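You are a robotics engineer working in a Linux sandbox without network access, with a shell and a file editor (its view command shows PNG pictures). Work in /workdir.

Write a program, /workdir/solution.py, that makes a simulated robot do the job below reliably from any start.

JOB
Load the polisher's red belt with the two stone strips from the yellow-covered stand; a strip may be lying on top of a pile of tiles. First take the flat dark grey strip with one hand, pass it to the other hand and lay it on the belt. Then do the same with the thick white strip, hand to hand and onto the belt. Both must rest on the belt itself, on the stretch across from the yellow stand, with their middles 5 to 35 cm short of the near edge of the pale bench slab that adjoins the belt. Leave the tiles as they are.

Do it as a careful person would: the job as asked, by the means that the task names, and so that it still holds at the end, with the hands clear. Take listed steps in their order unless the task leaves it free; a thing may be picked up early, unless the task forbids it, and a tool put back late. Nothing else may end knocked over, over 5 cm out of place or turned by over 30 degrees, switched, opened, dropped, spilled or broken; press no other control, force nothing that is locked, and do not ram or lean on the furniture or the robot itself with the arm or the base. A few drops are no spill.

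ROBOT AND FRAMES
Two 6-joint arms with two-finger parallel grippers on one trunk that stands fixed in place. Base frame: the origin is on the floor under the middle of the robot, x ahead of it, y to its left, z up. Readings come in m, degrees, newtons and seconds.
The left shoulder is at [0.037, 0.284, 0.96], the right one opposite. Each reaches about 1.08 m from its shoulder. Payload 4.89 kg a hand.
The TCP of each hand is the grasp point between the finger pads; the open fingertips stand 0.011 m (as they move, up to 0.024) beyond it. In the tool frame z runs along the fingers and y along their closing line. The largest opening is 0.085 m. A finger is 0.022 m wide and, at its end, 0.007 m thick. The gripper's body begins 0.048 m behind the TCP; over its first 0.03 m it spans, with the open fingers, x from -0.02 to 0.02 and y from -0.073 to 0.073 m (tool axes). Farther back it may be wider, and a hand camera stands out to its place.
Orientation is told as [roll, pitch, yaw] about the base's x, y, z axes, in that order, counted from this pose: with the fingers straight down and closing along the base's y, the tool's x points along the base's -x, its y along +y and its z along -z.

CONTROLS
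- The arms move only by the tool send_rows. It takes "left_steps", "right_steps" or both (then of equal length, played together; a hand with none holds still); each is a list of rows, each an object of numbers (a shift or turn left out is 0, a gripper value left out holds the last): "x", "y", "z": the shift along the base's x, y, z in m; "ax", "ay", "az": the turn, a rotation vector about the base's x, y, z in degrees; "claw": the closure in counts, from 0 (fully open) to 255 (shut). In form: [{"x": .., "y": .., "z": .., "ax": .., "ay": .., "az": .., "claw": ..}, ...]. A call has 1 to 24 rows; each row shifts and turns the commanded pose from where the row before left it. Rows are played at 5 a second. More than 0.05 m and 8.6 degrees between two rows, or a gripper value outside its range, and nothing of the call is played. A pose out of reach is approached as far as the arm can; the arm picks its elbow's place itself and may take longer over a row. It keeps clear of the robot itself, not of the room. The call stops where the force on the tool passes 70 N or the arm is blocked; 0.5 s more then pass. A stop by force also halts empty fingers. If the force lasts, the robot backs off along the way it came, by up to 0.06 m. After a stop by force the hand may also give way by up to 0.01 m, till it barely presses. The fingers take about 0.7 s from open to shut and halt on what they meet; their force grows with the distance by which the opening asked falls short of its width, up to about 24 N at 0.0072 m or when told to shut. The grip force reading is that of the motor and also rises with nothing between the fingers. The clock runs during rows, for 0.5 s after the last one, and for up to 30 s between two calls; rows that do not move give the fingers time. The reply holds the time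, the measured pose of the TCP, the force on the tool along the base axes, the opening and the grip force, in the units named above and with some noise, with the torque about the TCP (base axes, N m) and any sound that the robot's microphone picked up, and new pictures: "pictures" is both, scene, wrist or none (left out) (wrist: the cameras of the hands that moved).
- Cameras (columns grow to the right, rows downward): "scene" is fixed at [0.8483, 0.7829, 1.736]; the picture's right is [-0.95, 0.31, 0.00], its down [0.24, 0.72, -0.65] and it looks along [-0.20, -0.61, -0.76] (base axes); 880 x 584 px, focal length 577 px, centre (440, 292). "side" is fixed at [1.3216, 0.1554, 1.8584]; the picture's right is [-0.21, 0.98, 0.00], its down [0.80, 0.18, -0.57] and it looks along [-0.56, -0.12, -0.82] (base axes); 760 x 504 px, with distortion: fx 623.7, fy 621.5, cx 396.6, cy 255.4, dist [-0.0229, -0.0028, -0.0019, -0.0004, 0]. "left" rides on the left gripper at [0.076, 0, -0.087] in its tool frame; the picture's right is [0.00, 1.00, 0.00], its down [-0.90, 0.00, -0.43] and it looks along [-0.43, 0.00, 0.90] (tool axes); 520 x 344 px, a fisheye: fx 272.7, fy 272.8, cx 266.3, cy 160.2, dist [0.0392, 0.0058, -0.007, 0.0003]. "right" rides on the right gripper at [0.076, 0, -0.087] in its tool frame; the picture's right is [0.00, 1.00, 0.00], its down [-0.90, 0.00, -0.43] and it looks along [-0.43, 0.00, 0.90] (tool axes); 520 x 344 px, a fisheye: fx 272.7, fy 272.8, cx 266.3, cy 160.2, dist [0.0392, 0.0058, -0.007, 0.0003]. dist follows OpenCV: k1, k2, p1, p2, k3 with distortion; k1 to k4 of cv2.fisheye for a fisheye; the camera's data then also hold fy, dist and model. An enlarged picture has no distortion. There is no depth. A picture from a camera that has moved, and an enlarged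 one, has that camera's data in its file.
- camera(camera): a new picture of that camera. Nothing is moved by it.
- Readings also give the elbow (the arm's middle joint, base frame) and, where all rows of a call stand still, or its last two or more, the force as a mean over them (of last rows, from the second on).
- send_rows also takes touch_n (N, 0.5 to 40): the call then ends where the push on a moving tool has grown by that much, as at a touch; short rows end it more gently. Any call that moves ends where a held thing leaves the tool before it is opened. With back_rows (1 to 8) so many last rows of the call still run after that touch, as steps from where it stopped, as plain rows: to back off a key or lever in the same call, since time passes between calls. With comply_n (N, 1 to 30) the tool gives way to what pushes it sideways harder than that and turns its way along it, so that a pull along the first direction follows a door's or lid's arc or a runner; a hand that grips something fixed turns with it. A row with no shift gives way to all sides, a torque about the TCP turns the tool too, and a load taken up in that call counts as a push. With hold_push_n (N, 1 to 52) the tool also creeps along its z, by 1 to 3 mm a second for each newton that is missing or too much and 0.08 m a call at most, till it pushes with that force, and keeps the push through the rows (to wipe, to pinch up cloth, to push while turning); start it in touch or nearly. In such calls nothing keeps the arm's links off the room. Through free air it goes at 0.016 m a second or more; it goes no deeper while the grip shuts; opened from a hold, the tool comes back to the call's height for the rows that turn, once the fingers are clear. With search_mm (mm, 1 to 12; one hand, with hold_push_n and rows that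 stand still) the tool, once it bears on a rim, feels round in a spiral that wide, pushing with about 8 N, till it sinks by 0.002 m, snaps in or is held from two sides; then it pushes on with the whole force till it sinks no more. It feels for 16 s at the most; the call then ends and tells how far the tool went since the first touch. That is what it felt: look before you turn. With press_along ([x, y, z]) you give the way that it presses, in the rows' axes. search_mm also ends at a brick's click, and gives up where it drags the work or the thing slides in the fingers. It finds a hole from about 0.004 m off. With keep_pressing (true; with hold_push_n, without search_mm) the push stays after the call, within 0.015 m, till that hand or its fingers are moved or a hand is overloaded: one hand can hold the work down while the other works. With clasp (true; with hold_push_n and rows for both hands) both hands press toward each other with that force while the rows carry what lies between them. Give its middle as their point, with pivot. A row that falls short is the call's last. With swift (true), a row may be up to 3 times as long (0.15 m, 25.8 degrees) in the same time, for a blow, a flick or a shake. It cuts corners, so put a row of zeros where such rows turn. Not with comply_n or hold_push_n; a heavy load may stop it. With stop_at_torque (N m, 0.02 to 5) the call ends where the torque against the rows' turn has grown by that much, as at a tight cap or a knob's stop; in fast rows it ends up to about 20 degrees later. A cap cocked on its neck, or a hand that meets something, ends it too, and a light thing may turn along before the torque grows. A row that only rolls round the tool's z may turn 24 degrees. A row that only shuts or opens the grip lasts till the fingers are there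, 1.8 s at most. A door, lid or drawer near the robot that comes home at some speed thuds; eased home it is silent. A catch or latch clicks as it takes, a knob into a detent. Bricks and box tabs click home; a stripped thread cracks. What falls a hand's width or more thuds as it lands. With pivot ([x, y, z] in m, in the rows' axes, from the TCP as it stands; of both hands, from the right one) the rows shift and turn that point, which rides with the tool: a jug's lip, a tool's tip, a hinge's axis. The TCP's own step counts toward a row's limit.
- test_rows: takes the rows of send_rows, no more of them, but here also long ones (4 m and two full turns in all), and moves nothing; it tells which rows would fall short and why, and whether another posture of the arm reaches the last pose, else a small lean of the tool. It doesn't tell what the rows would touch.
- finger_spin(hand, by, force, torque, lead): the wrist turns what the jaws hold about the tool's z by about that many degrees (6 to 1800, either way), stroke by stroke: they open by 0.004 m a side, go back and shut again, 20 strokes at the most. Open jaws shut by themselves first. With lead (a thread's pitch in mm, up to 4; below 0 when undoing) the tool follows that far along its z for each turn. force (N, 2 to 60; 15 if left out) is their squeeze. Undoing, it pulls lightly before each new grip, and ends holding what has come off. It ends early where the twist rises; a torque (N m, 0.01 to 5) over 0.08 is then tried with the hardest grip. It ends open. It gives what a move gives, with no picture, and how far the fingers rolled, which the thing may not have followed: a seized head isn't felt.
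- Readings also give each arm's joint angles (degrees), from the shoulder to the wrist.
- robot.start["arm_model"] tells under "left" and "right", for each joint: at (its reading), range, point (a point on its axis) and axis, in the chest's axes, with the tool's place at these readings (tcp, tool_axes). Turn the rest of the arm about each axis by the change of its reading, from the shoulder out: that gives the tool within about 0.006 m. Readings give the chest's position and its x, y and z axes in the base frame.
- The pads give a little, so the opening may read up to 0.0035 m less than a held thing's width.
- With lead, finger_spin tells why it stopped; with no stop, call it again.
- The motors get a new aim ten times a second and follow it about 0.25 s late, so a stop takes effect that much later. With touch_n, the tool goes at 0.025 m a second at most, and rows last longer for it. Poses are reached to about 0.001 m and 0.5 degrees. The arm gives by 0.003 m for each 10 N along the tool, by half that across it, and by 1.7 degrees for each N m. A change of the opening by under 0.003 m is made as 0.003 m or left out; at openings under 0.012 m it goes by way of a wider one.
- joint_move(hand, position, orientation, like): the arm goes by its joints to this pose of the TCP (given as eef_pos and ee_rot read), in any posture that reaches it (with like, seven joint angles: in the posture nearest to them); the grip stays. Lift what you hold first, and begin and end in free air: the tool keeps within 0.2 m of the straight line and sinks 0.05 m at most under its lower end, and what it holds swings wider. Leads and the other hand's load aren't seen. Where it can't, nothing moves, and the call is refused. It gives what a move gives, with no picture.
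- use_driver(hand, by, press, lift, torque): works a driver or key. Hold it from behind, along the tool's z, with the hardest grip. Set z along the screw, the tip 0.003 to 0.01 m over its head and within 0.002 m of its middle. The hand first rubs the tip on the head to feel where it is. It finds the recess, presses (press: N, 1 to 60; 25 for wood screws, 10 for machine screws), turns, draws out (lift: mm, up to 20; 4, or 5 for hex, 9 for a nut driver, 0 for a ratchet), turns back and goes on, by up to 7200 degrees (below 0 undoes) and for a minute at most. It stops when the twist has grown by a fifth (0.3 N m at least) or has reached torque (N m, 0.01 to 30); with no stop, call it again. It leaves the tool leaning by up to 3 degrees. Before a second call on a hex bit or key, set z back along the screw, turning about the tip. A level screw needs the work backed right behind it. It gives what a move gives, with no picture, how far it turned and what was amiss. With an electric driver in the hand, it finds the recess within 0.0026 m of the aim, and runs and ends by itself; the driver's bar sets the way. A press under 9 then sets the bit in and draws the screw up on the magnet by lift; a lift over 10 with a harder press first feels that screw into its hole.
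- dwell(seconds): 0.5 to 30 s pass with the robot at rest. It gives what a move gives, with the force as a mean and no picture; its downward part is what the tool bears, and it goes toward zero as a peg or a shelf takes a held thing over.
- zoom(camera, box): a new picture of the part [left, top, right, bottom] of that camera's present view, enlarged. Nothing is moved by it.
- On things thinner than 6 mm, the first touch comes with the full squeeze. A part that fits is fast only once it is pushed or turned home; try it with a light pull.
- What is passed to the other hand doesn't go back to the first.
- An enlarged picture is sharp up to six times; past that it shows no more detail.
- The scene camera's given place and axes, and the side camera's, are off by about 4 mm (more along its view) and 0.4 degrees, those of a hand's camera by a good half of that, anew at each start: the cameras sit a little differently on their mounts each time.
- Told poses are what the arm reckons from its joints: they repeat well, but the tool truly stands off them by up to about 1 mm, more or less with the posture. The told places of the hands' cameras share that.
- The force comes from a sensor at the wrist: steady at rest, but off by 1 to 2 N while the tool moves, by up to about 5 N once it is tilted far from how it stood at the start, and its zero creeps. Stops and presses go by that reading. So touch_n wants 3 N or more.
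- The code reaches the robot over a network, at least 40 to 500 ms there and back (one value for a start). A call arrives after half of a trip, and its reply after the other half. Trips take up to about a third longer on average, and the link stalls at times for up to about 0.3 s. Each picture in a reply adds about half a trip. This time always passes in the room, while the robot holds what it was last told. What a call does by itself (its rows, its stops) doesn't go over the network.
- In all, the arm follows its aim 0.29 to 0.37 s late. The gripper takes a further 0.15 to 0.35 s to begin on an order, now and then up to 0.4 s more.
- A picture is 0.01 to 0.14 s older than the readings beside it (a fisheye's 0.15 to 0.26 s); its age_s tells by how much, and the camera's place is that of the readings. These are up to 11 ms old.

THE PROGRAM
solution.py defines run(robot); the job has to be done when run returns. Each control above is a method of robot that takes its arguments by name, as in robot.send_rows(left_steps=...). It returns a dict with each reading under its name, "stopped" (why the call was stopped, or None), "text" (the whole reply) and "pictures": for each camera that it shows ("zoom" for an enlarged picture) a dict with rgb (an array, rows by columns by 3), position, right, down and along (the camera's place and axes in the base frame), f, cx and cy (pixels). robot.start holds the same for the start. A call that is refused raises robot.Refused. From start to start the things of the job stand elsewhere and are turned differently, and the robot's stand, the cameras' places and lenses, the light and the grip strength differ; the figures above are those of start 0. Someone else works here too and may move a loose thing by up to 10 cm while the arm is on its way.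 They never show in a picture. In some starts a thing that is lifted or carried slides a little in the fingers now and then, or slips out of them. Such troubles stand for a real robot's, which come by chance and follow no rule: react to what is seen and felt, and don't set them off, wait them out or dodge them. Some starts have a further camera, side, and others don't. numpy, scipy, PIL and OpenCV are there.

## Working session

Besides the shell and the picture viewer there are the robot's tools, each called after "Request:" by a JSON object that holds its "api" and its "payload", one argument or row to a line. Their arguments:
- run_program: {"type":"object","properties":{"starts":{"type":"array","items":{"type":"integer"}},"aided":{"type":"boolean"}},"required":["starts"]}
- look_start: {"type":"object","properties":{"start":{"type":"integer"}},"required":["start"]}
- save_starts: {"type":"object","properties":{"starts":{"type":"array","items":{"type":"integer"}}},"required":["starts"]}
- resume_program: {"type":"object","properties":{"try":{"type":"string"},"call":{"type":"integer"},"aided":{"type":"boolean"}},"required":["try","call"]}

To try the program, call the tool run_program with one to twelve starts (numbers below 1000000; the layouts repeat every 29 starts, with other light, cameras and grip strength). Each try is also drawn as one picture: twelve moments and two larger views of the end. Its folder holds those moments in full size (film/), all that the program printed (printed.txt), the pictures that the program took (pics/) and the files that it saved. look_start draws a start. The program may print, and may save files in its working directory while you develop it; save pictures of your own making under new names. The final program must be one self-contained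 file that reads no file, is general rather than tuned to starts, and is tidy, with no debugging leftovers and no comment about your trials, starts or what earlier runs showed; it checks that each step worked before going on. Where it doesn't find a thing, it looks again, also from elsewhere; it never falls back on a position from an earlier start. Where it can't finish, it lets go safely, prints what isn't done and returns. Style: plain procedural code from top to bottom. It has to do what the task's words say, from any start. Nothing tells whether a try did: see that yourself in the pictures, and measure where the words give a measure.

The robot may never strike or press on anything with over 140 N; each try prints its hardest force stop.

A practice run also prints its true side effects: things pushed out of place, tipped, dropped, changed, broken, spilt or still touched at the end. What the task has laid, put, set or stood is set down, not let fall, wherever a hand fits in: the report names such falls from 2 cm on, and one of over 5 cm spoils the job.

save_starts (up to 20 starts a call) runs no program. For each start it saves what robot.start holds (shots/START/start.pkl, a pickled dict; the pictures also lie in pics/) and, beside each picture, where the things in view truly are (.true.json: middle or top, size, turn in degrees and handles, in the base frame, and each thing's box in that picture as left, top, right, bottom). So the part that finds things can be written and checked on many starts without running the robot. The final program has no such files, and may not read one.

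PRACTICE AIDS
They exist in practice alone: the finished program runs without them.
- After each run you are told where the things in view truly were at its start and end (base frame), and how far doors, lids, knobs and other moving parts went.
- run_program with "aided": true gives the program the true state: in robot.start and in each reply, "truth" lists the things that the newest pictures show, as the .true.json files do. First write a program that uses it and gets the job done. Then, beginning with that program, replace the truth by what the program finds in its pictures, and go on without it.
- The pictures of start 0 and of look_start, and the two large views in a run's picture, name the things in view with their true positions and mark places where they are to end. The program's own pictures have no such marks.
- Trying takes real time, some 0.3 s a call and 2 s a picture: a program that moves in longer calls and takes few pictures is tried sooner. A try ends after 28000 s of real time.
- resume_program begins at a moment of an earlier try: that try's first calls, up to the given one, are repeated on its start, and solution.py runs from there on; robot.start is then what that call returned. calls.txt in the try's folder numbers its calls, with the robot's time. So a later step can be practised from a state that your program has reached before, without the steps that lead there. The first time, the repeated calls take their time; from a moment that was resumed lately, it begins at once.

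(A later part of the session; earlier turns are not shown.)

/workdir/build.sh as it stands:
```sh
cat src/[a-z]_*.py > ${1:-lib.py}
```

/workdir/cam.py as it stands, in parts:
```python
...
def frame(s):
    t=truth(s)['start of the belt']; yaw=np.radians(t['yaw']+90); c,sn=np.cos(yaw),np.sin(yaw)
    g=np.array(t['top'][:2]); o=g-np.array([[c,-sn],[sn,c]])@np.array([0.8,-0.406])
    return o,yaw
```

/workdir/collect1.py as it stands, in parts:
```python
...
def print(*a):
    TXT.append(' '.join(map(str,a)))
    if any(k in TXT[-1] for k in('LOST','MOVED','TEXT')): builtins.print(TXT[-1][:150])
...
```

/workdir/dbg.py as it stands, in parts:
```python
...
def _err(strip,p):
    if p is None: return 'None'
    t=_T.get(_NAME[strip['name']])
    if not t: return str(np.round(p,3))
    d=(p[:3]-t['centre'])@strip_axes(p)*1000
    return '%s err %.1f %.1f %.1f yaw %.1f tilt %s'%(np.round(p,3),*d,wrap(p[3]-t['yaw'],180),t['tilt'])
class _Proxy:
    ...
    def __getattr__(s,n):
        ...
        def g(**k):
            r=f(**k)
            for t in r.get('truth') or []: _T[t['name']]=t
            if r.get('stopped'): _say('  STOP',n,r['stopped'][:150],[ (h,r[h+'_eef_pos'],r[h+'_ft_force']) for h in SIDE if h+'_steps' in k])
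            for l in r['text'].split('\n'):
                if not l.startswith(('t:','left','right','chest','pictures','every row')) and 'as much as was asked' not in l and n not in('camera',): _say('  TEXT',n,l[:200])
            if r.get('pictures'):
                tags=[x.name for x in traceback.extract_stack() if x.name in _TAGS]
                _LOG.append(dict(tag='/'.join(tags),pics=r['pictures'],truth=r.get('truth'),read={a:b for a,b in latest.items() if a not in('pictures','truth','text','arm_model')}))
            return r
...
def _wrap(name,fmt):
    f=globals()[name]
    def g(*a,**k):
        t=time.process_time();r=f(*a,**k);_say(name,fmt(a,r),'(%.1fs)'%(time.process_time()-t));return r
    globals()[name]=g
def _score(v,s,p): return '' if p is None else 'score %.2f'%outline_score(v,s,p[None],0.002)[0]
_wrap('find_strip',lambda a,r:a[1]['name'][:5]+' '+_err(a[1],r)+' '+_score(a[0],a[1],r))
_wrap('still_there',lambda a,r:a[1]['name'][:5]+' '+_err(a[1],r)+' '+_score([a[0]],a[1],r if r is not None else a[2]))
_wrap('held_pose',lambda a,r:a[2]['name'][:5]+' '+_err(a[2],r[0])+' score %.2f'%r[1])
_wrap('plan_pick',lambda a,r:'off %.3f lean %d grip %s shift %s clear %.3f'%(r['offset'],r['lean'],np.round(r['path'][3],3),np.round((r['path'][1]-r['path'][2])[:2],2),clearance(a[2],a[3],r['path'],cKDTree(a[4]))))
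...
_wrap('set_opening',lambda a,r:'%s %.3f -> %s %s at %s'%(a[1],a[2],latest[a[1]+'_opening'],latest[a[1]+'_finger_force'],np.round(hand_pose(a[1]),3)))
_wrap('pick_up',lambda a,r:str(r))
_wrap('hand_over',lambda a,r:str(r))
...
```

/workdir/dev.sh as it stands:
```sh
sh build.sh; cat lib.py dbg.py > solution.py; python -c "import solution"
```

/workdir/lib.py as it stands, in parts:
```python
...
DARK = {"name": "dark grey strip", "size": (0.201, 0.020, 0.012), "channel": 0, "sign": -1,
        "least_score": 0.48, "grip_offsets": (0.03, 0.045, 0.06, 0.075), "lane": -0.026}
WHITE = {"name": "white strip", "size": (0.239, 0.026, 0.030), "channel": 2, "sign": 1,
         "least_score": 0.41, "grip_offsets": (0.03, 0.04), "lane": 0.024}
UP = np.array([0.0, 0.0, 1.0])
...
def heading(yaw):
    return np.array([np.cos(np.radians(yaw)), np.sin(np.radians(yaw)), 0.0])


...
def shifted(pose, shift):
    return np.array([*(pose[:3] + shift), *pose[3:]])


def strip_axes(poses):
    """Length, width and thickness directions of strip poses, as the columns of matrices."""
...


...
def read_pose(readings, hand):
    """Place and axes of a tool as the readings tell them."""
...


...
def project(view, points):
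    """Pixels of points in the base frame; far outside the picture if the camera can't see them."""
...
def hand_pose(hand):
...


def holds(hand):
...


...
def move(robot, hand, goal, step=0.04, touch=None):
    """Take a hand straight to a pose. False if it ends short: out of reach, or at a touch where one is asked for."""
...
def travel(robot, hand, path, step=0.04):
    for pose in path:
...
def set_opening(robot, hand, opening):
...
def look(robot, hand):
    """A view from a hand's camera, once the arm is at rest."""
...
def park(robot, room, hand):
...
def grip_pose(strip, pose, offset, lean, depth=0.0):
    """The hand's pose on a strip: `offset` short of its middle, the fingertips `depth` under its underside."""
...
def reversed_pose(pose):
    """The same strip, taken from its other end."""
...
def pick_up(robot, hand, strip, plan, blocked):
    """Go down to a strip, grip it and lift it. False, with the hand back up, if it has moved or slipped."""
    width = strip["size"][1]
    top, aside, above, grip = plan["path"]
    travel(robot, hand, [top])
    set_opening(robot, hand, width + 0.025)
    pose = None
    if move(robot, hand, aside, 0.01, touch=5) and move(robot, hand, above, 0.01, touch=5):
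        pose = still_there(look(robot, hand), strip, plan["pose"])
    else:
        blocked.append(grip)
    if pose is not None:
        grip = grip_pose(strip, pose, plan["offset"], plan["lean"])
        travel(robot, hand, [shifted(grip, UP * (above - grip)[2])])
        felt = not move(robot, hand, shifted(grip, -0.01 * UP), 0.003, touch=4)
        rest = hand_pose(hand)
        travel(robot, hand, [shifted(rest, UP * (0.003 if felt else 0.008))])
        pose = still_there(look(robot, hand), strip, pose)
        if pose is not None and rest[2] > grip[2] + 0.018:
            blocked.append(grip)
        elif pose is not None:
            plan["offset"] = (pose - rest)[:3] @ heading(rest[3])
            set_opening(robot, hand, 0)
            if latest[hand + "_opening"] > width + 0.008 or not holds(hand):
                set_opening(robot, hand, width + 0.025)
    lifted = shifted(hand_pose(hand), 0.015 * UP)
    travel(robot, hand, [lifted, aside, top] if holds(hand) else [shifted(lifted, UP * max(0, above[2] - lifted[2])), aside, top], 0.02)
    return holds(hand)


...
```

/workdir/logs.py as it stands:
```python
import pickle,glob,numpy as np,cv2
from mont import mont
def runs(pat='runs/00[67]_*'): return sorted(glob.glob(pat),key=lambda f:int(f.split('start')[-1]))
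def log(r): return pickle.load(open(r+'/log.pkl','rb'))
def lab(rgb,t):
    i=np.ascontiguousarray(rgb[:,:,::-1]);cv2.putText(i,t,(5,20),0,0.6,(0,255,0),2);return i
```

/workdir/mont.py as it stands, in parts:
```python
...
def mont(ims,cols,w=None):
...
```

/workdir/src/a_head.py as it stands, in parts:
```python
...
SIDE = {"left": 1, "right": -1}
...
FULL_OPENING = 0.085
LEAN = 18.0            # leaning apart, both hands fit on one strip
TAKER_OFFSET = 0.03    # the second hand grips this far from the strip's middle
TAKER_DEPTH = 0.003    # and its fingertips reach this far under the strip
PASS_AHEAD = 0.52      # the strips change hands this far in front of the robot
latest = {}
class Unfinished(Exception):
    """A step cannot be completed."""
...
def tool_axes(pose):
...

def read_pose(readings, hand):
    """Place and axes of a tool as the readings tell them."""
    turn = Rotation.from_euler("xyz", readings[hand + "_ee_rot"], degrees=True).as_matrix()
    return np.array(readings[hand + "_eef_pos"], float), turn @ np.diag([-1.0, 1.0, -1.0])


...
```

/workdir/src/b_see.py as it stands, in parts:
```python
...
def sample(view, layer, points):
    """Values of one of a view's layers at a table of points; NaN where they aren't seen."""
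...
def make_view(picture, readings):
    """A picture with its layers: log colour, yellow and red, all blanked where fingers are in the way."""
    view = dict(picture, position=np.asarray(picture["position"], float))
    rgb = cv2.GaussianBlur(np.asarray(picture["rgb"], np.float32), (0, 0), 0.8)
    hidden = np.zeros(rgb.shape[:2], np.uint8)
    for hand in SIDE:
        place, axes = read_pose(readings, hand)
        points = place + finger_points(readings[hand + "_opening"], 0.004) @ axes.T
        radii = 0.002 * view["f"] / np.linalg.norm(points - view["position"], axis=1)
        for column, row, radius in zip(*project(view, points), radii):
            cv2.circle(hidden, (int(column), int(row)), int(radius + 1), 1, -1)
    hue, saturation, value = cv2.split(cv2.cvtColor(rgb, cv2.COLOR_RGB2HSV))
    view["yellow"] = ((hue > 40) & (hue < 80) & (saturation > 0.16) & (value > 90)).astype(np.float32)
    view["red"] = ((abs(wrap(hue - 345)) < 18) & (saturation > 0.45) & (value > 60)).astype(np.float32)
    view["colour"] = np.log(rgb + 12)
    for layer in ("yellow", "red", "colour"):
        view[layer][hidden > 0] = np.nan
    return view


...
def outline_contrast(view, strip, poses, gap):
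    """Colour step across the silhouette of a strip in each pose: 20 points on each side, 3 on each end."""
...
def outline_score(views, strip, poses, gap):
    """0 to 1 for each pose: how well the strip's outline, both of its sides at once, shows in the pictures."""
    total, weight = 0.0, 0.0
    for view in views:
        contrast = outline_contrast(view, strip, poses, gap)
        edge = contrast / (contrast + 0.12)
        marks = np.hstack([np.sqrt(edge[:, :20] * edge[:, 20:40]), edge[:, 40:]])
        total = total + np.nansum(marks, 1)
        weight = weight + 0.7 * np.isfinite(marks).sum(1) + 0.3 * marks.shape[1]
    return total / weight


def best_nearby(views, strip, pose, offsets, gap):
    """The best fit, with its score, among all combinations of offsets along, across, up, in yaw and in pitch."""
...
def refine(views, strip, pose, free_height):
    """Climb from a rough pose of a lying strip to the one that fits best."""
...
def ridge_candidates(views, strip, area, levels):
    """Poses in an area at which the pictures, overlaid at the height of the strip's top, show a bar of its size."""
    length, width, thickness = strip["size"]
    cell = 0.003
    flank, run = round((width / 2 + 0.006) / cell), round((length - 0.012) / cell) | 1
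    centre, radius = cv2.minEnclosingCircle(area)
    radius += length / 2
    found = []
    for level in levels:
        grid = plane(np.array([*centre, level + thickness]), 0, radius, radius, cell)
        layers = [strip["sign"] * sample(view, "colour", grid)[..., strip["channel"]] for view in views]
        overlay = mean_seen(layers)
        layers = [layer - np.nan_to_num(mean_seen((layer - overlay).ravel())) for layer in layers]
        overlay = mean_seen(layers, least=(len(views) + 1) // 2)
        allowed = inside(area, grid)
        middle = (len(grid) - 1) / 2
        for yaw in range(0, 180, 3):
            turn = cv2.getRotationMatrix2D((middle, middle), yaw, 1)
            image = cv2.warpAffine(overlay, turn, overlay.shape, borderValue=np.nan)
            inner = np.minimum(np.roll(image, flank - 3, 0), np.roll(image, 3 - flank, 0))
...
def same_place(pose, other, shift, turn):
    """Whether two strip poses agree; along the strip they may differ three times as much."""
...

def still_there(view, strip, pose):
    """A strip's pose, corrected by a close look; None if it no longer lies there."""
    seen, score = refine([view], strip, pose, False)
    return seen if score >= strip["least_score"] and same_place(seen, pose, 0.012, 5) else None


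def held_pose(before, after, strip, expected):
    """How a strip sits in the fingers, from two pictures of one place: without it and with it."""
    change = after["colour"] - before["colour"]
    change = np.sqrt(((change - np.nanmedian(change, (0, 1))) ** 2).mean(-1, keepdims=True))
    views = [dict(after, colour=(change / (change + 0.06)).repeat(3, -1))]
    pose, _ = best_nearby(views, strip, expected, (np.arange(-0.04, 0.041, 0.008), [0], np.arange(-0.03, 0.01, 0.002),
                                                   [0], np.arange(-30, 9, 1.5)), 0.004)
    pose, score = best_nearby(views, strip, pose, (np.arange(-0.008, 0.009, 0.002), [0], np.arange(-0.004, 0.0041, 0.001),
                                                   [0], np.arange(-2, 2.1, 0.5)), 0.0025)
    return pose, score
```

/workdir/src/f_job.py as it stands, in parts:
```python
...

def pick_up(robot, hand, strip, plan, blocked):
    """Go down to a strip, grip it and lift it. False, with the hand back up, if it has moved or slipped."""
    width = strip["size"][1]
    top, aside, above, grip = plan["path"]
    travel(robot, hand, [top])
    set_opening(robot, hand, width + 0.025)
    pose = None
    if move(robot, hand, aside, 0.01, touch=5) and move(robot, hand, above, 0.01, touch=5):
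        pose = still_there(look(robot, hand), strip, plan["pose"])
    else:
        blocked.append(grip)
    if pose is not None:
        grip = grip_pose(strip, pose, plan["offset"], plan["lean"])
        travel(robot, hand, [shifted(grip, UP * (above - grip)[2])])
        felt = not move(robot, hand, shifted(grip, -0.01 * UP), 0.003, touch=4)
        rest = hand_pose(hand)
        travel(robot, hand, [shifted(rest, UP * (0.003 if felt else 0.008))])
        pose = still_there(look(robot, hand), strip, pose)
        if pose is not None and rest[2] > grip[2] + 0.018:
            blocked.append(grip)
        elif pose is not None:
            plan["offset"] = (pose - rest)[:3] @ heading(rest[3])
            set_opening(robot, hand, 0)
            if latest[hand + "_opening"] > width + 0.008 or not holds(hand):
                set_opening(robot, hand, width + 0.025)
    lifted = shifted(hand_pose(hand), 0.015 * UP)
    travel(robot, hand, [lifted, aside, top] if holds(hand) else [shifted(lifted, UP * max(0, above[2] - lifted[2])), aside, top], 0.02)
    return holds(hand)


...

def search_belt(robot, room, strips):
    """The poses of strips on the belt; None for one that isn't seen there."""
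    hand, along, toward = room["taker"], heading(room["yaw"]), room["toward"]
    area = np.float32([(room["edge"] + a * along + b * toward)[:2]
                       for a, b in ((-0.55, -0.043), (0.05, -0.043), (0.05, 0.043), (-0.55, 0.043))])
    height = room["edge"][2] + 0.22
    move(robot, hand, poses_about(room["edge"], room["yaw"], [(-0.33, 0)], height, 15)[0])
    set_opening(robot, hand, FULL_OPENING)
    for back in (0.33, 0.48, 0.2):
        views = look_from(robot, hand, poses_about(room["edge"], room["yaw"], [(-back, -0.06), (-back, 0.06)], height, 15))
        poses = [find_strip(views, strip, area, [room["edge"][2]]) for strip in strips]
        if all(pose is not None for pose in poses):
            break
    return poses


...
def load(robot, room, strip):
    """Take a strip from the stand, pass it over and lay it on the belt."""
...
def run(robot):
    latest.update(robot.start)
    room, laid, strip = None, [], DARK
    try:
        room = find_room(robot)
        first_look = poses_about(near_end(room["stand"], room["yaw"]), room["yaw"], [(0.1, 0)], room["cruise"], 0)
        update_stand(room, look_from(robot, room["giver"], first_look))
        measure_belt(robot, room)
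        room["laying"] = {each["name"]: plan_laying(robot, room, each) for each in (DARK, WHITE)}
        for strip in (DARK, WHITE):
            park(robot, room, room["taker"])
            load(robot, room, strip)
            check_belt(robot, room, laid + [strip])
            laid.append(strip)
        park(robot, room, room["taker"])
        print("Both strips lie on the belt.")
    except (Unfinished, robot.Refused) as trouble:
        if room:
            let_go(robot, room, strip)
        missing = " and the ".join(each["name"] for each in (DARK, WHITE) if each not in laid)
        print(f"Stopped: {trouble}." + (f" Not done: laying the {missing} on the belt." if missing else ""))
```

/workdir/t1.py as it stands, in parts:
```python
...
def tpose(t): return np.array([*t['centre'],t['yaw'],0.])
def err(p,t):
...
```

View /workdir/v/m1.png

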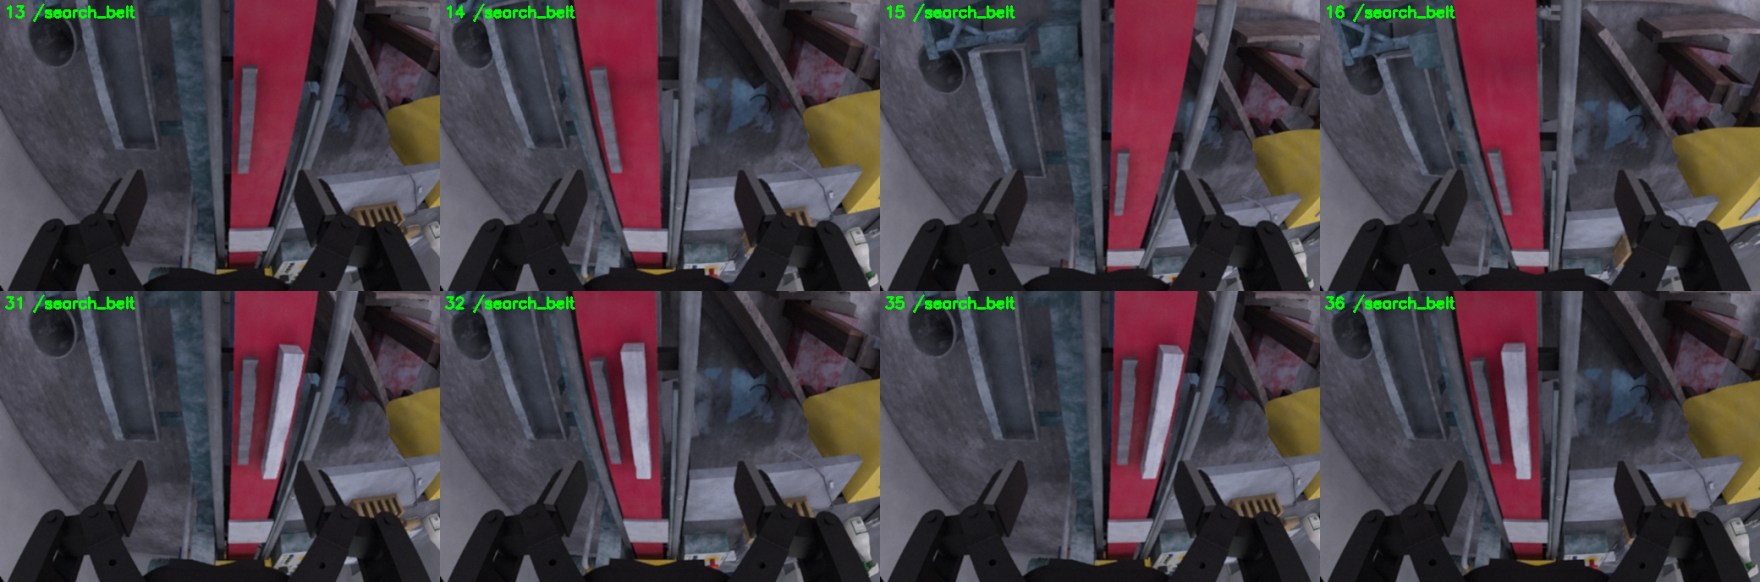

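```bash
cd /workdir; python - <<'E'
s=open('src/b_see.py').read()
s=s.replace('''    view["colour"] = np.log(rgb + 12)
    for layer in ("yellow", "red", "colour"):''','''    view["ground"] = view["yellow"] + view["red"]
    view["colour"] = np.log(rgb + 12)
    for layer in ("yellow", "red", "ground", "colour"):''')
s=s.replace('''    total, weight = 0.0, 0.0
    for view in views:
        contrast = outline_contrast(view, strip, poses, gap)
        edge = contrast / (contrast + 0.12)
        marks = np.hstack([np.sqrt(edge[:, :20] * edge[:, 20:40]), edge[:, 40:]])
''','''    spine = np.linspace([-0.475, 0, 0.5], [0.475, 0, 0.5], 20) * strip["size"]
    spine = poses[:, None, :3] + spine @ strip_axes(poses).transpose(0, 2, 1)
    total, weight = 0.0, 0.0
    for view in views:
        contrast = outline_contrast(view, strip, poses, gap)
        edge = contrast / (contrast + 0.12)
        stone = 1 - sample(view, "ground", spine)
        marks = np.hstack([np.sqrt(edge[:, :20] * edge[:, 20:40]) * stone, edge[:, 40:]])
''')
s=s.replace('''        layers = [strip["sign"] * sample(view, "colour", grid)[..., strip["channel"]] for view in views]
''','''        layers = [strip["sign"] * sample(view, "colour", grid)[..., strip["channel"]] - 0.3 * sample(view, "ground", grid)
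                  for view in views]
''')
i=s.index('def still_there');j=s.index('def held_pose')
s=s[:i]+'''def still_there(views, strip, pose):
    """A strip's pose, corrected sideways by a close look; None if it no longer lies there."""
    across, turns = np.arange(-0.014, 0.0141, 0.001), np.arange(-5, 5.1, 0.5)
    seen, score = best_nearby(views, strip, pose, ([0], across, [0], turns, [0]), 0.0025)
    _, elsewhere = best_nearby(views, strip, seen, (np.arange(-0.1, 0.1, 0.003), [0], [0], [0], [0]), 0.0025)
    return seen if score > max(strip["least_score"] - 0.05, elsewhere - 0.1) and same_place(seen, pose, 0.01, 4.5) else None


'''+s[j:]
s=s.replace('''views = [dict(after, colour=(change / (change + 0.06)).repeat(3, -1))]''','''views = [dict(after, colour=(change / (change + 0.06)).repeat(3, -1))]''')
open('src/b_see.py','w').write(s)
s=open('src/f_job.py').read()
s=s.replace('still_there(look(robot, hand),','still_there([look(robot, hand)],')
s=s.replace('''            plan["offset"] = (pose - rest)[:3] @ heading(rest[3])
''','')
open('src/f_job.py','w').write(s)
s=open('dbg.py').read()
s=s.replace("_score([a[0]],","_score(a[0],").replace("r['stopped'][:150]","r['stopped'].split('; the commanded')[0].replace('the force on the tool changed by as much as was asked','touch')[:200]")
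open('dbg.py','w').write(s)
E
sh dev.sh
cat > t7.py <<'E'
from logs import *
from lib import *
from t1 import tpose,err
import cam,sys
rng=np.random.default_rng(0)
N={'dark':(DARK,'broken stone strip'),'white':(WHITE,'stone strip')}
for r in runs(sys.argv[1]):
    s=int(r.split('start')[-1]);L=log(r)
    st='dark';seen=False
    for k,e in enumerate(L):
        if 'search_belt' in e['tag']: seen=True
        if e['tag']=='search_stand' and seen: st='white'
        if e['tag']=='pick_up':
            strip,n=N[st];t=[t for t in e['truth'] if t['name']==n]
            if not t: continue
            t=tpose(t[0]);v=[make_view(e['pics']['left'],e['read'])]
            across, turns = np.arange(-0.014, 0.0141, 0.001), np.arange(-5, 5.1, 0.5)
            p,sc=best_nearby(v,strip,t,([0],across,[0],turns,[0]),0.0025)
            _,el=best_nearby(v,strip,p,(np.arange(-0.1,0.1,0.003),[0],[0],[0],[0]),0.0025)
            miss=[]
            for i in range(40):
                a=rng.uniform(0,360);d=rng.uniform(0.03,0.1)*heading(a)
                q=still_there(v,strip,shifted(t,d))
                if q is not None: miss.append('%d/%d'%tuple((d@strip_axes(t))[:2]*1000))
            print(s,st,k,err(p,t),'%.2f %.2f'%(sc,el),'missed',miss)
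E
python t7.py 'runs/009_*'
cat > t8.py <<'E'
from logs import *
from lib import *
from t1 import tpose,err
import cam,sys
for r in runs(sys.argv[1]):
    s=int(r.split('start')[-1]);L=log(r);o,yaw=cam.frame(s%29);yaw=np.degrees(yaw);U=heading(yaw);V=heading(yaw+90);O=np.r_[o,0]
    area=np.float32([(O+u*U+v*V)[:2] for u,v in((0.48,-0.46),(1.08,-0.46),(1.08,-0.374),(0.48,-0.374))])
    S=[e for e in L if e['tag'].endswith('search_belt')]
    for i in range(0,min(len(S),6),2):
        views=[make_view(e['pics']['right'],e['read']) for e in S[i:i+2]]
        T={t['name']:t for e in S[i:i+2] for t in e['truth']}
        for strip,n in((DARK,'broken stone strip'),(WHITE,'stone strip')):
            if n not in T or T[n]['centre'][2]>0.9: continue
            t=tpose(T[n]);out=[refine(views,strip,p,False) for p in ridge_candidates(views,strip,area,[0.826])]
            out=[o for o in out if cv2.pointPolygonTest(area,tuple(o[0][:2]),False)>=0]
            print(s,i,n[:5],' | '.join('%.2f %s'%(sc,err(p,t)) for (p,sc) in sorted(out,key=lambda o:-o[1])[:1]), '|| others', ' '.join('%.2f'%sc for (p,sc) in out if not same_place(p,t,0.012,4)))
E
python t8.py 'runs/009_*'
```

```text
3 dark 9   0.0  -2.0   0.0   0.0 0.77 0.76 missed []
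3 dark 10   0.0  -2.0   0.0   0.0 0.71 0.70 missed ['-31/4']
3 white 21   0.0  -2.0   0.0   0.0 0.69 0.70 missed ['63/-59', '73/-37', '30/-36']
3 white 22   0.0  -2.0   0.0   0.0 0.50 0.47 missed ['28/-66', '-59/5', '25/-25', '-36/-9', '-82/-1']
3 white 27   0.0  -2.0   0.0   0.0 0.69 0.70 missed ['16/-66', '-15/-73', '-50/-63', '52/-70', '18/-38']
3 white 28   0.0  -1.0   0.0   1.5 0.44 0.44 missed ['-45/-8', '-63/5', '17/-70', '-87/-3']
4 dark 9  -0.0  -2.0   0.0  -0.5 0.74 0.77 missed []
4 dark 10  -0.0  -2.0   0.0  -0.5 0.70 0.68 missed ['-76/-1', '-59/-2', '-54/-9']
4 white 19   0.0   0.0   0.0   0.0 0.69 0.70 missed ['35/31', '18/-37', '12/-62', '-75/-39', '-9/-62', '21/29', '-28/-39', '2/-60', '16/-26', '32/-58', '77/-21', '12/-36']
4 white 20   0.0  -1.0   0.0  -0.5 0.46 0.49 missed ['-57/-6', '15/-60', '15/-35', '27/-39', '31/26']
12 dark 9   0.0   0.0   0.0  -0.5 0.73 0.78 missed []
12 dark 10  -0.0   1.0   0.0   0.0 0.71 0.72 missed []
12 white 19   0.0   0.0   0.0  -0.5 0.68 0.69 missed ['-3/-67', '-31/-33', '-78/-29', '-53/-79', '23/-29', '-34/-78', '50/26', '28/48', '21/29', '-10/-68', '25/28']
12 white 20   0.0  -1.0   0.0  -1.5 0.45 0.46 missed ['-64/-4']
13 dark 9  -0.0   2.0   0.0   0.0 0.66 0.66 missed ['33/1', '67/-67']
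13 dark 10   0.0   0.0   0.0   0.0 0.68 0.69 missed ['-29/-83', '67/6']
13 white 19   0.0   0.0   0.0  -0.5 0.67 0.66 missed ['-37/-70', '34/19', '-75/-37', '54/-72', '22/27', '-46/-21', '35/20', '97/20', '53/-22']
13 white 20   0.0  -2.0   0.0  -1.5 0.43 0.45 missed ['-85/2', '24/-94', '-96/-3', '2/-45']
16 dark 9  -0.0   3.0   0.0   0.0 0.72 0.72 missed ['-6/-96']
16 dark 10  -0.0   3.0   0.0   0.0 0.70 0.70 missed ['30/2', '57/3']
19 dark 9   0.0   3.0   0.0  -0.5 0.78 0.78 missed []
19 dark 10  -0.0   4.0   0.0  -1.0 0.52 0.53 missed ['45/-25', '7/-39', '84/5', '16/-34', '40/-28']
19 dark 15   0.0   2.0   0.0  -1.0 0.71 0.71 missed []
19 dark 16   0.0   3.0   0.0  -0.5 0.73 0.71 missed ['50/-2']
19 white 25   0.0  -4.0   0.0  -0.5 0.68 0.68 missed ['98/13', '6/32', '-15/-81', '-15/-75', '-18/-65', '-6/-32', '-68/14', '-62/-25', '45/25']
19 white 26   0.0  -5.0   0.0  -1.5 0.43 0.43 missed ['33/-4', '-53/-1', '-33/-2', '-57/5']
3 0 broke 0.80  -4.5   2.9  -4.0   0.0 || others 0.53 0.50 0.22
3 2 broke 0.78  -6.5   3.5  -4.0   0.0 || others 0.57 0.46 0.29 0.36
3 4 broke 0.78  -4.5   3.9  -4.0  -0.5 || others 0.49 0.44 0.34 0.33 0.32 0.28
3 4 stone 0.84  -4.0   3.0  -4.0   0.0 || others 0.51 0.49 0.21 0.37
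4 0 broke 0.78  -8.4  -0.9  -4.0   1.0 || others 0.56 0.35 0.30 0.32 0.19
4 2 broke 0.77  -8.4  -1.0  -4.0   1.0 || others 0.44 0.35 0.30
4 2 stone 0.83  -5.0  -2.0  -4.0   1.0 || others 0.59 0.53 0.44 0.29 0.14 0.23
4 4 broke 0.77  -8.4  -0.6  -4.0   0.5 || others 0.57 0.44 0.47 0.33 0.31
4 4 stone 0.83  -5.0  -2.0  -4.0   1.0 || others 0.57 0.55 0.40 0.39 0.24
12 0 broke 0.78   8.5  -1.5  -4.0   0.0 || others 0.53 0.27 0.32 0.29 0.31 0.24
12 2 broke 0.77   8.5  -1.5  -4.0   0.0 || others 0.47 0.50 0.31 0.33 0.30
12 2 stone 0.84  -4.0   1.0  -4.0  -0.5 || others 0.57 0.55 0.54 0.23 0.36 0.25
12 4 broke 0.76   8.5  -1.5  -4.0   0.0 || others 0.47 0.51 0.30 0.35 0.31
12 4 stone 0.83  -5.0   1.0  -4.0  -0.5 || others 0.56 0.54 0.52 0.42 0.31
13 0 broke 0.78   1.5   0.5  -4.0   0.0 || others 0.55 0.51 0.32 0.21 0.34 0.20 0.29
13 2 broke 0.76   1.5   0.5  -4.0   0.0 || others 0.40 0.34 0.33 0.30
13 2 stone 0.83  -0.3  -1.5  -4.0   0.5 || others 0.50 0.52 0.30 0.24 0.28
13 4 broke 0.76   1.5   0.5  -4.0   0.0 || others 0.43 0.19 0.34 0.29
13 4 stone 0.84  -0.3  -1.3  -4.0   0.0 || others 0.52 0.52 0.40 0.28 0.25
16 0 broke 0.81  -0.4  -4.0  -4.0   0.0 || others 0.56 0.49 0.34 0.30 0.29 0.35
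16 2 broke 0.78  -1.4  -4.0  -4.0  -0.5 || others 0.52 0.36 0.35 0.24 0.27
16 4 broke 0.83  -0.4  -4.0  -4.0   0.0 || others 0.69 0.59 0.58 0.38 0.35 0.37 0.28
19 0 broke 0.79  -0.6   1.1  -4.0   0.0 || others 0.52 0.33 0.26 0.33
19 2 broke 0.78  -0.5   0.5  -4.0   0.0 || others 0.55 0.43 0.31 0.20 0.31
19 2 stone 0.85   0.3  -1.8  -4.0   0.0 || others 0.50 0.53 0.41 0.24 0.28
19 4 broke 0.77  -0.5   0.5  -4.0   0.0 || others 0.51 0.42 0.34 0.30 0.20 0.29
19 4 stone 0.85   0.3  -1.1  -4.0   0.0 || others 0.59 0.48 0.52 0.47
```

```bash
cd /workdir; grep -v -e set_opening -e plan_lay runs/009_start19/log.txt | sed 's/the force on the tool changed by as much as was asked.*as far along as[^[]*//' | cut -c1-150 | sed -n 3,20p; python - <<'E'
from logs import *
from lib import *
from t1 import tpose
ims=[]
for r,ks,(strip,n) in (('runs/009_start19',(9,10),(DARK,'broken stone strip')),('runs/009_start19',(25,26),(WHITE,'stone strip')),('runs/009_start13',(19,20),(WHITE,'stone strip'))):
    L=log(r)
    for k in ks:
        e=L[k];v=make_view(e['pics']['left'],e['read']);p=tpose([t for t in e['truth'] if t['name']==n][0])
        im=np.ascontiguousarray(v['rgb'][:,:,::-1]);im[np.isnan(v['red'])]//=2
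        half=np.array(strip['size'])/2
        P=p[:3]+np.array(list(itertools.product(np.linspace(-1,1,15),(-1,1),(1,))))*half@strip_axes(p).T
        for c,rw in zip(*project(v,P)): cv2.circle(im,(int(c),int(rw)),1,(0,255,0),-1)
        ims.append(im)
cv2.imwrite('v/m1.png',mont(ims,2))
E
```

```text
  28.2 update_stand near [0.642 0.474 0.802] n 852 (0.1s)
  28.2 find_strip dark  [ 0.697  0.397  0.804 91.     0.   ] err -5.1 1.5 -2.0 yaw 0.0 tilt 0 score 0.67 (2.6s)
  28.2 find_strip white [0.867 0.41  0.981 0.    0.   ] err -1.9 -4.9 -3.0 yaw 0.0 tilt 0 score 0.50 (2.8s)
  28.2 plan_pick off 0.030 lean 18 grip [ 0.697  0.367  0.824 91.    18.   ] shift [-0.07  0.  ] clear 0.025 (1.3s)
  58.0 still_there dark  [ 0.701  0.4    0.804 90.5    0.   ] err -2.1 -2.7 -2.0 yaw -0.5 tilt 0 score 0.77 (0.0s)
  59.1   STOP send_rows stopped in row 19 (left hand): [('left', [0.701, 0.37, 0.8357], [0.8, 0.6, 1.6])]
  65.4 still_there dark  None score 0.23 (0.0s)
  71.7 pick_up False (0.1s)
  89.0 update_stand near [0.643 0.474 0.802] n 793 (0.2s)
  89.0 find_strip dark  [ 0.666  0.398  0.805 90.5    0.   ] err -4.9 2.0 -1.0 yaw -0.5 tilt 0 score 0.66 (2.5s)
  89.0 find_strip white [  0.869   0.41    0.981 180.      0.   ] err -0.3 4.7 -3.0 yaw 0.0 tilt 0 score 0.50 (2.7s)
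  89.0 plan_pick off 0.030 lean 18 grip [ 0.666  0.368  0.825 90.5   18.   ] shift [0. 0.] clear 0.025 (1.1s)
 116.4 still_there dark  [ 0.67   0.403  0.805 90.     0.   ] err 0.1 -2.2 -1.0 yaw -1.0 tilt 0 score 0.71 (0.0s)
 117.4   STOP send_rows stopped in row 24 (left hand): [('left', [0.6702, 0.3734, 0.824], [0.7, 0.1, 0.8])]
 124.9 still_there dark  [ 0.67   0.405  0.805 90.5    0.   ] err 2.1 -2.2 -1.0 yaw -0.5 tilt 0 score 0.72 (0.0s)
 133.0 pick_up True (0.1s)
 146.2 held_pose dark  [  0.52    0.      1.093 -90.      3.   ] err 2.6 -1.0 -6.1 yaw -1.0 tilt 1 score 0.65 (0.1s)
 164.2 hand_over True (0.2s)
```

View /workdir/v/m1.png

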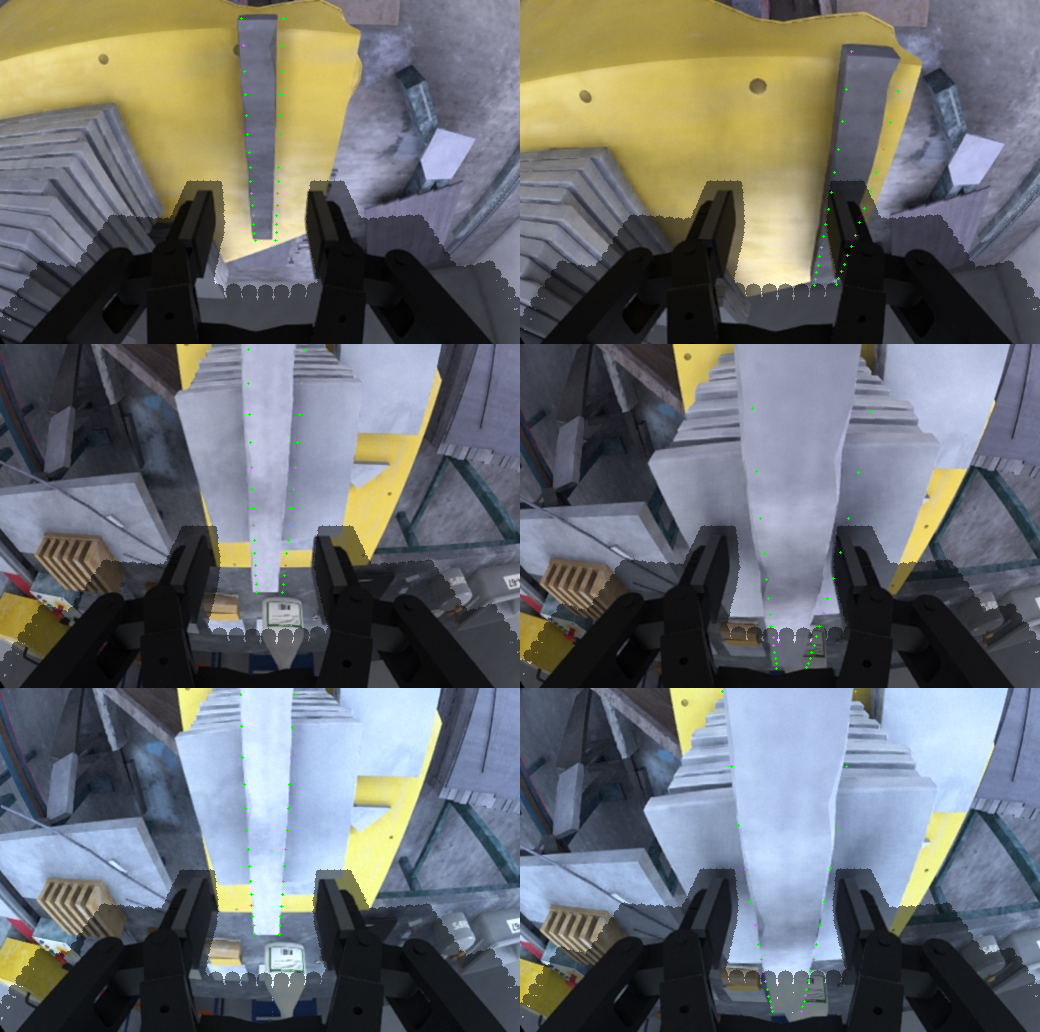

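```bash
cd /workdir; python - <<'E'
from logs import *
from lib import *
np.set_printoptions(precision=3,suppress=True,linewidth=200)
for r in runs()[:18]:
    L=log(r);out=[]
    for k,e in enumerate(L):
        if e['tag']=='lift':
            a=L[k-2]['read'];b=e['read'];p,ax=read_pose(b,'left')
            dF=np.array(b['left_ft_force'])-a['left_ft_force'];dM=np.array(b['left_moment'])-a['left_moment']
            t=[t for t in e['truth'] if 'strip' in t['name']];t=min(t,key=lambda t:np.linalg.norm(t['centre']-p))
            h=np.cross(ax[:,1],UP)
            out.append('%s %s true %.3f est %.3f'%(dF,dM,(t['centre']-p)@h,dM@ax[:,1]/-dF[2]))
    print(r[-7:],' | '.join(out))
E
```

```text
_start1 [ 0.4 -0.7 -1.7] [0.08 0.04 0.  ] true 0.030 est -0.043 | [-0.5  0.2 -5.5] [-0.02  0.06 -0.05] true 0.030 est 0.011
_start2 [ 0.4 -0.1 -1.8] [0.   0.05 0.01] true 0.030 est 0.012 | [-0.2 -0.2 -5.1] [0.04 0.1  0.  ] true 0.029 est 0.020
_start3 [ 0.   0.2 -2. ] [-0.02 -0.01  0.  ] true 0.030 est 0.004 | [ 0.  -1.4 -5.6] [0.22 0.13 0.06] true 0.030 est 0.022
_start5 [ 0.6  0.7 -1.9] [-0.12  0.1   0.01] true 0.030 est 0.065 | [ 0.4  0.4 -5.9] [-0.05  0.15 -0.02] true 0.029 est 0.025
_start6 [-0.7 -0.2 -2.2] [ 0.04 -0.06 -0.04] true 0.030 est -0.020 | [ 0.5 -0.2 -5.4] [ 0.03  0.19 -0.01] true 0.030 est 0.035
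_start7 [ 0.3  0.4 -1.3] [-0.12  0.01  0.01] true 0.030 est 0.091 | [ 0.  -0.4 -5.3] [0.06 0.13 0.01] true 0.030 est 0.025
_start8 [ 0.  -0.4 -1.7] [ 0.03  0.03 -0.01] true 0.030 est -0.011 | [ 0.4  0.3 -5.7] [-0.05  0.16 -0.02] true 0.029 est 0.028
_start9 [ 0.1  0.8 -2.1] [-0.08  0.03 -0.01] true 0.030 est 0.036 | [-0.2 -1.  -5.7] [0.16 0.11 0.03] true 0.030 est 0.019
start10 [-0.3  0.4 -1.4] [-0.1  -0.05 -0.04] true 0.030 est 0.072 | [-0.7 -0.3 -5.8] [0.02 0.01 0.  ] true 0.030 est 0.002
start11 [ 0.2  0.6 -2.4] [-0.07  0.01 -0.04] true 0.030 est 0.029 | [ 0.4  0.2 -6.5] [0.   0.11 0.01] true 0.030 est 0.017
start12 [ 0.3  0.2 -1.9] [-0.04  0.03 -0.02] true 0.030 est 0.023 | [-0.2 -0.2 -5.2] [ 0.04  0.12 -0.01] true 0.030 est 0.023
start13 [-0.2  0.7 -1.8] [-0.1  -0.04 -0.03] true 0.030 est 0.054 | [ 0.2 -0.3 -5.6] [ 0.08  0.12 -0.03] true 0.029 est 0.024
start14 [-0.1  0.5 -2.2] [-0.05  0.02 -0.02] true 0.030 est 0.024 | [ 0.2 -0.2 -5.5] [ 0.03  0.15 -0.03] true 0.030 est 0.027
start15 [-0.2  0.3 -1.6] [-0.06 -0.01 -0.03] true 0.031 est 0.038 | [-0.6  0.2 -5.7] [-0.03  0.05 -0.04] true 0.030 est 0.009
start16 [ 0.1 -1.  -2.5] [ 0.13  0.01 -0.01] true 0.029 est 0.034 | [ 0.6  0.8 -6.2] [-0.19  0.14 -0.05] true 0.030 est 0.038
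start17 [-0.1 -0.2 -2.7] [ 0.05 -0.03 -0.04] true 0.030 est -0.017 | [ 0.4 -0.5 -6.7] [0.05 0.12 0.01] true 0.030 est 0.018
start18 [ 0.2  0.1 -1.8] [-0.02  0.05  0.  ] true 0.029 est 0.016 | [-0.6 -0.8 -5.2] [0.11 0.08 0.02] true 0.030 est 0.015
start19 [ 0.5  0.1 -2.2] [0.03 0.09 0.02] true 0.030 est -0.014 | [ 0.1  0.4 -5.6] [-0.03  0.13 -0.03] true 0.029 est 0.023
```

```bash
cd /workdir; python - <<'E'
s=open('src/b_see.py').read()
i=s.index('def still_there')
s=s[:i]+'''def still_there(view, strip, pose):
    """A strip's pose, corrected by a close look; None if it no longer lies there."""
    seen, score = refine([view], strip, pose, False)
    return seen if score > 0.52 and same_place(seen, pose, 0.01, 4) else None


def held_pose(before, after, strip, expected):
    """How a strip sits in the fingers, from two pictures of one place, without it and with it; None if not seen."""
    change = after["colour"] - before["colour"]
    change = np.sqrt(((change - np.nanmedian(change, (0, 1))) ** 2).mean(-1, keepdims=True))
    views = [dict(after, colour=(change / (change + 0.06)).repeat(3, -1))]
    wide = np.arange(-0.064, 0.065, 0.008), [0], np.arange(-0.03, 0.009, 0.002), [0], np.arange(-30, 7, 1.5)
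    narrow = np.arange(-8, 9, 2) / 1000, [0], np.arange(-4, 5) / 1000, [0], np.arange(-2, 2.1, 0.5)
    pose, _ = best_nearby(views, strip, expected, wide, 0.004)
    pose, score = best_nearby(views, strip, pose, narrow, 0.0025)
    # A strip can only sink and droop in the fingers.
    pose[[2, 4]] = np.minimum(pose, expected)[[2, 4]]
    return pose if score > 0.35 else None
'''
open('src/b_see.py','w').write(s)
s=open('src/f_job.py').read()
i=s.index('def pick_up');j=s.index('def search_belt')
s=s[:i]+'''def grip_lying(robot, hand, strip, grip, blocked):
    """Feel down to what a strip lies on, and shut the fingers just clear of that."""
    travel(robot, hand, [shifted(grip, UP * (hand_pose(hand) - grip)[2])])
    felt = not move(robot, hand, shifted(grip, -0.012 * UP), 0.003, touch=4)
    lowest = hand_pose(hand)
    if lowest[2] > grip[2] + 0.005 + 0.003 * min(len(blocked), 2):
        blocked.append(grip)
        return
    travel(robot, hand, [shifted(lowest, UP * (0.003 if felt else 0.01))])
    set_opening(robot, hand, 0)
    if not holds(hand) or latest[hand + "_opening"] > strip["size"][1] + 0.008:
        set_opening(robot, hand, strip["size"][1] + 0.025)


def pick_up(robot, hand, strip, plan, blocked):
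    """Go down to a strip, grip it and lift it. False, with the hand back up, if it has moved or slipped."""
    _, width, thickness = strip["size"]
    top, aside, above, grip = plan["path"]
    travel(robot, hand, [top])
    set_opening(robot, hand, width + 0.025)
    if move(robot, hand, aside, 0.01, touch=5) and move(robot, hand, above, 0.01, touch=5):
        pose = still_there(look(robot, hand), strip, plan["pose"])
        if pose is not None:
            grip_lying(robot, hand, strip, grip_pose(strip, pose, plan["offset"], plan["lean"]), blocked)
    else:
        blocked.append(grip)
    lifted = shifted(hand_pose(hand), UP * (thickness + 0.005))
    travel(robot, hand, [lifted, shifted(aside, UP * max(0, lifted[2] - aside[2])), top], 0.02)
    return holds(hand)


def set_down(robot, hand, strip, path):
    """Carry a held strip along a path, lower it until it rests, let go and rise."""
    travel(robot, hand, path[:-1], 0.03)
    if holds(hand) and move(robot, hand, shifted(path[-1], -0.025 * UP), 0.003, touch=10):
        travel(robot, hand, path[-2::-1])
        raise Unfinished(f"nothing was felt under the {strip['name']}")
    set_opening(robot, hand, max(latest[hand + "_opening"], strip["size"][1]) + 0.01)
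    travel(robot, hand, path[-2::-1], 0.02)


def hand_over(robot, room, strip, plan):
    """Pass a strip to the other hand. False if it has slipped out, or sat so badly that it was put back."""
    giver, taker, side = room["giver"], room["taker"], SIDE[room["giver"]]
    opening = strip["size"][1] + 0.025
    expected = np.array([PASS_AHEAD, 0, room["cruise"] - 0.04, -90 * side, 0])
    watch = np.array([*(expected[:3] + [-0.11, -0.11 * side, 0.09]), 45 * side, 40])
    travel(robot, taker, [watch])
    set_opening(robot, taker, FULL_OPENING)
    before = look(robot, taker)
    travel(robot, giver, [grip_pose(strip, expected, plan["offset"], plan["lean"])], 0.03)
    for extra_depth in (0, 0.006, 0.012):
        pose = held_pose(before, look(robot, taker), strip, expected)
        if not holds(giver):
            return False
        if pose is None or pose[4] < -25 or (pose - hand_pose(giver))[:3] @ heading(pose[3]) < 0.018:
            break
        grip = grip_pose(strip, reversed_pose(pose), TAKER_OFFSET, LEAN, TAKER_DEPTH + extra_depth)
        travel(robot, taker, [backed_off(grip, 0.07)])
        set_opening(robot, taker, opening)
        if move(robot, taker, grip, 0.005, touch=5):
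            set_opening(robot, taker, 0)
        if holds(taker) and abs(latest[taker + "_opening"] - latest[giver + "_opening"]) < 0.004:
            set_opening(robot, giver, opening)
            travel(robot, giver, [backed_off(hand_pose(giver), 0.08)], 0.02)
            park(robot, room, giver)
            return holds(taker)
        set_opening(robot, taker, opening)
        travel(robot, taker, [backed_off(grip, 0.07), watch])
        set_opening(robot, taker, FULL_OPENING)
    set_down(robot, giver, strip, plan["path"])
    return False


'''+s[j:]
s=s.replace('''            park(robot, room, room["taker"])
            load(''','''            load(''')
open('src/f_job.py','w').write(s)
s=open('src/a_head.py').read()
s=s.replace('''def read_pose''','''def backed_off(pose, distance):
    return shifted(pose, -distance * tool_axes(pose)[:, 2])


def read_pose''')
open('src/a_head.py','w').write(s)
s=open('dbg.py').read()
s=s.replace("_score(a[0],a[1],r if r is not None else a[2])","_score([a[0]],a[1],r if r is not None else a[2])")
s=s.replace("_err(a[2],r[0])+' score %.2f'%r[1])","_err(a[2],r)+' score %.2f'%_S[0])")
s=s.replace("_wrap('find_strip'","_S=[0];_bn=best_nearby\ndef best_nearby(*a):\n    r=_bn(*a);_S[0]=r[1];return r\n_wrap('find_strip'")
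s=s.replace("_wrap('pick_up'","_wrap('grip_lying',lambda a,r:'planned %s'%np.round(a[3],3))\n_wrap('pick_up'")
open('dbg.py','w').write(s)
s=open('t7.py').read()
i=s.index("            across, turns");j=s.index("            miss=[]")
s=s[:i]+"            if k and L[k-1]['tag']=='pick_up': continue\n            p,sc=refine(v,strip,t,False)\n"+s[j:]
s=s.replace("still_there(v,","still_there(v[0],").replace("'%.2f %.2f'%(sc,el)","'%.2f'%sc")
open('t7.py','w').write(s)
E
sh dev.sh; python t7.py 'runs/009_*'
```

```text
3 dark 9   1.0  -2.0   0.0   0.5 0.76 missed []
3 white 21   5.0  -2.0   0.0   0.0 0.70 missed ['30/-67']
3 white 27   5.0  -2.0   0.0   0.0 0.70 missed ['69/-7']
4 dark 9   1.0  -2.0   0.0  -0.5 0.76 missed []
4 white 19  -2.0  -1.0   0.0   0.0 0.68 missed ['43/-70']
12 dark 9  -1.0   0.1   0.0  -0.5 0.77 missed []
12 white 19   2.0  -0.0   0.0  -0.5 0.68 missed []
13 dark 9   0.0   1.0   0.0   0.0 0.65 missed []
13 white 19   1.0   0.0   0.0   0.0 0.66 missed []
16 dark 9   2.0   3.0   0.0   0.5 0.72 missed []
19 dark 9   3.0   3.0   0.0  -0.5 0.78 missed []
19 dark 15  -1.0   2.0   0.0  -0.5 0.71 missed []
19 white 25  -3.0  -4.0   0.0  -0.5 0.68 missed []
```

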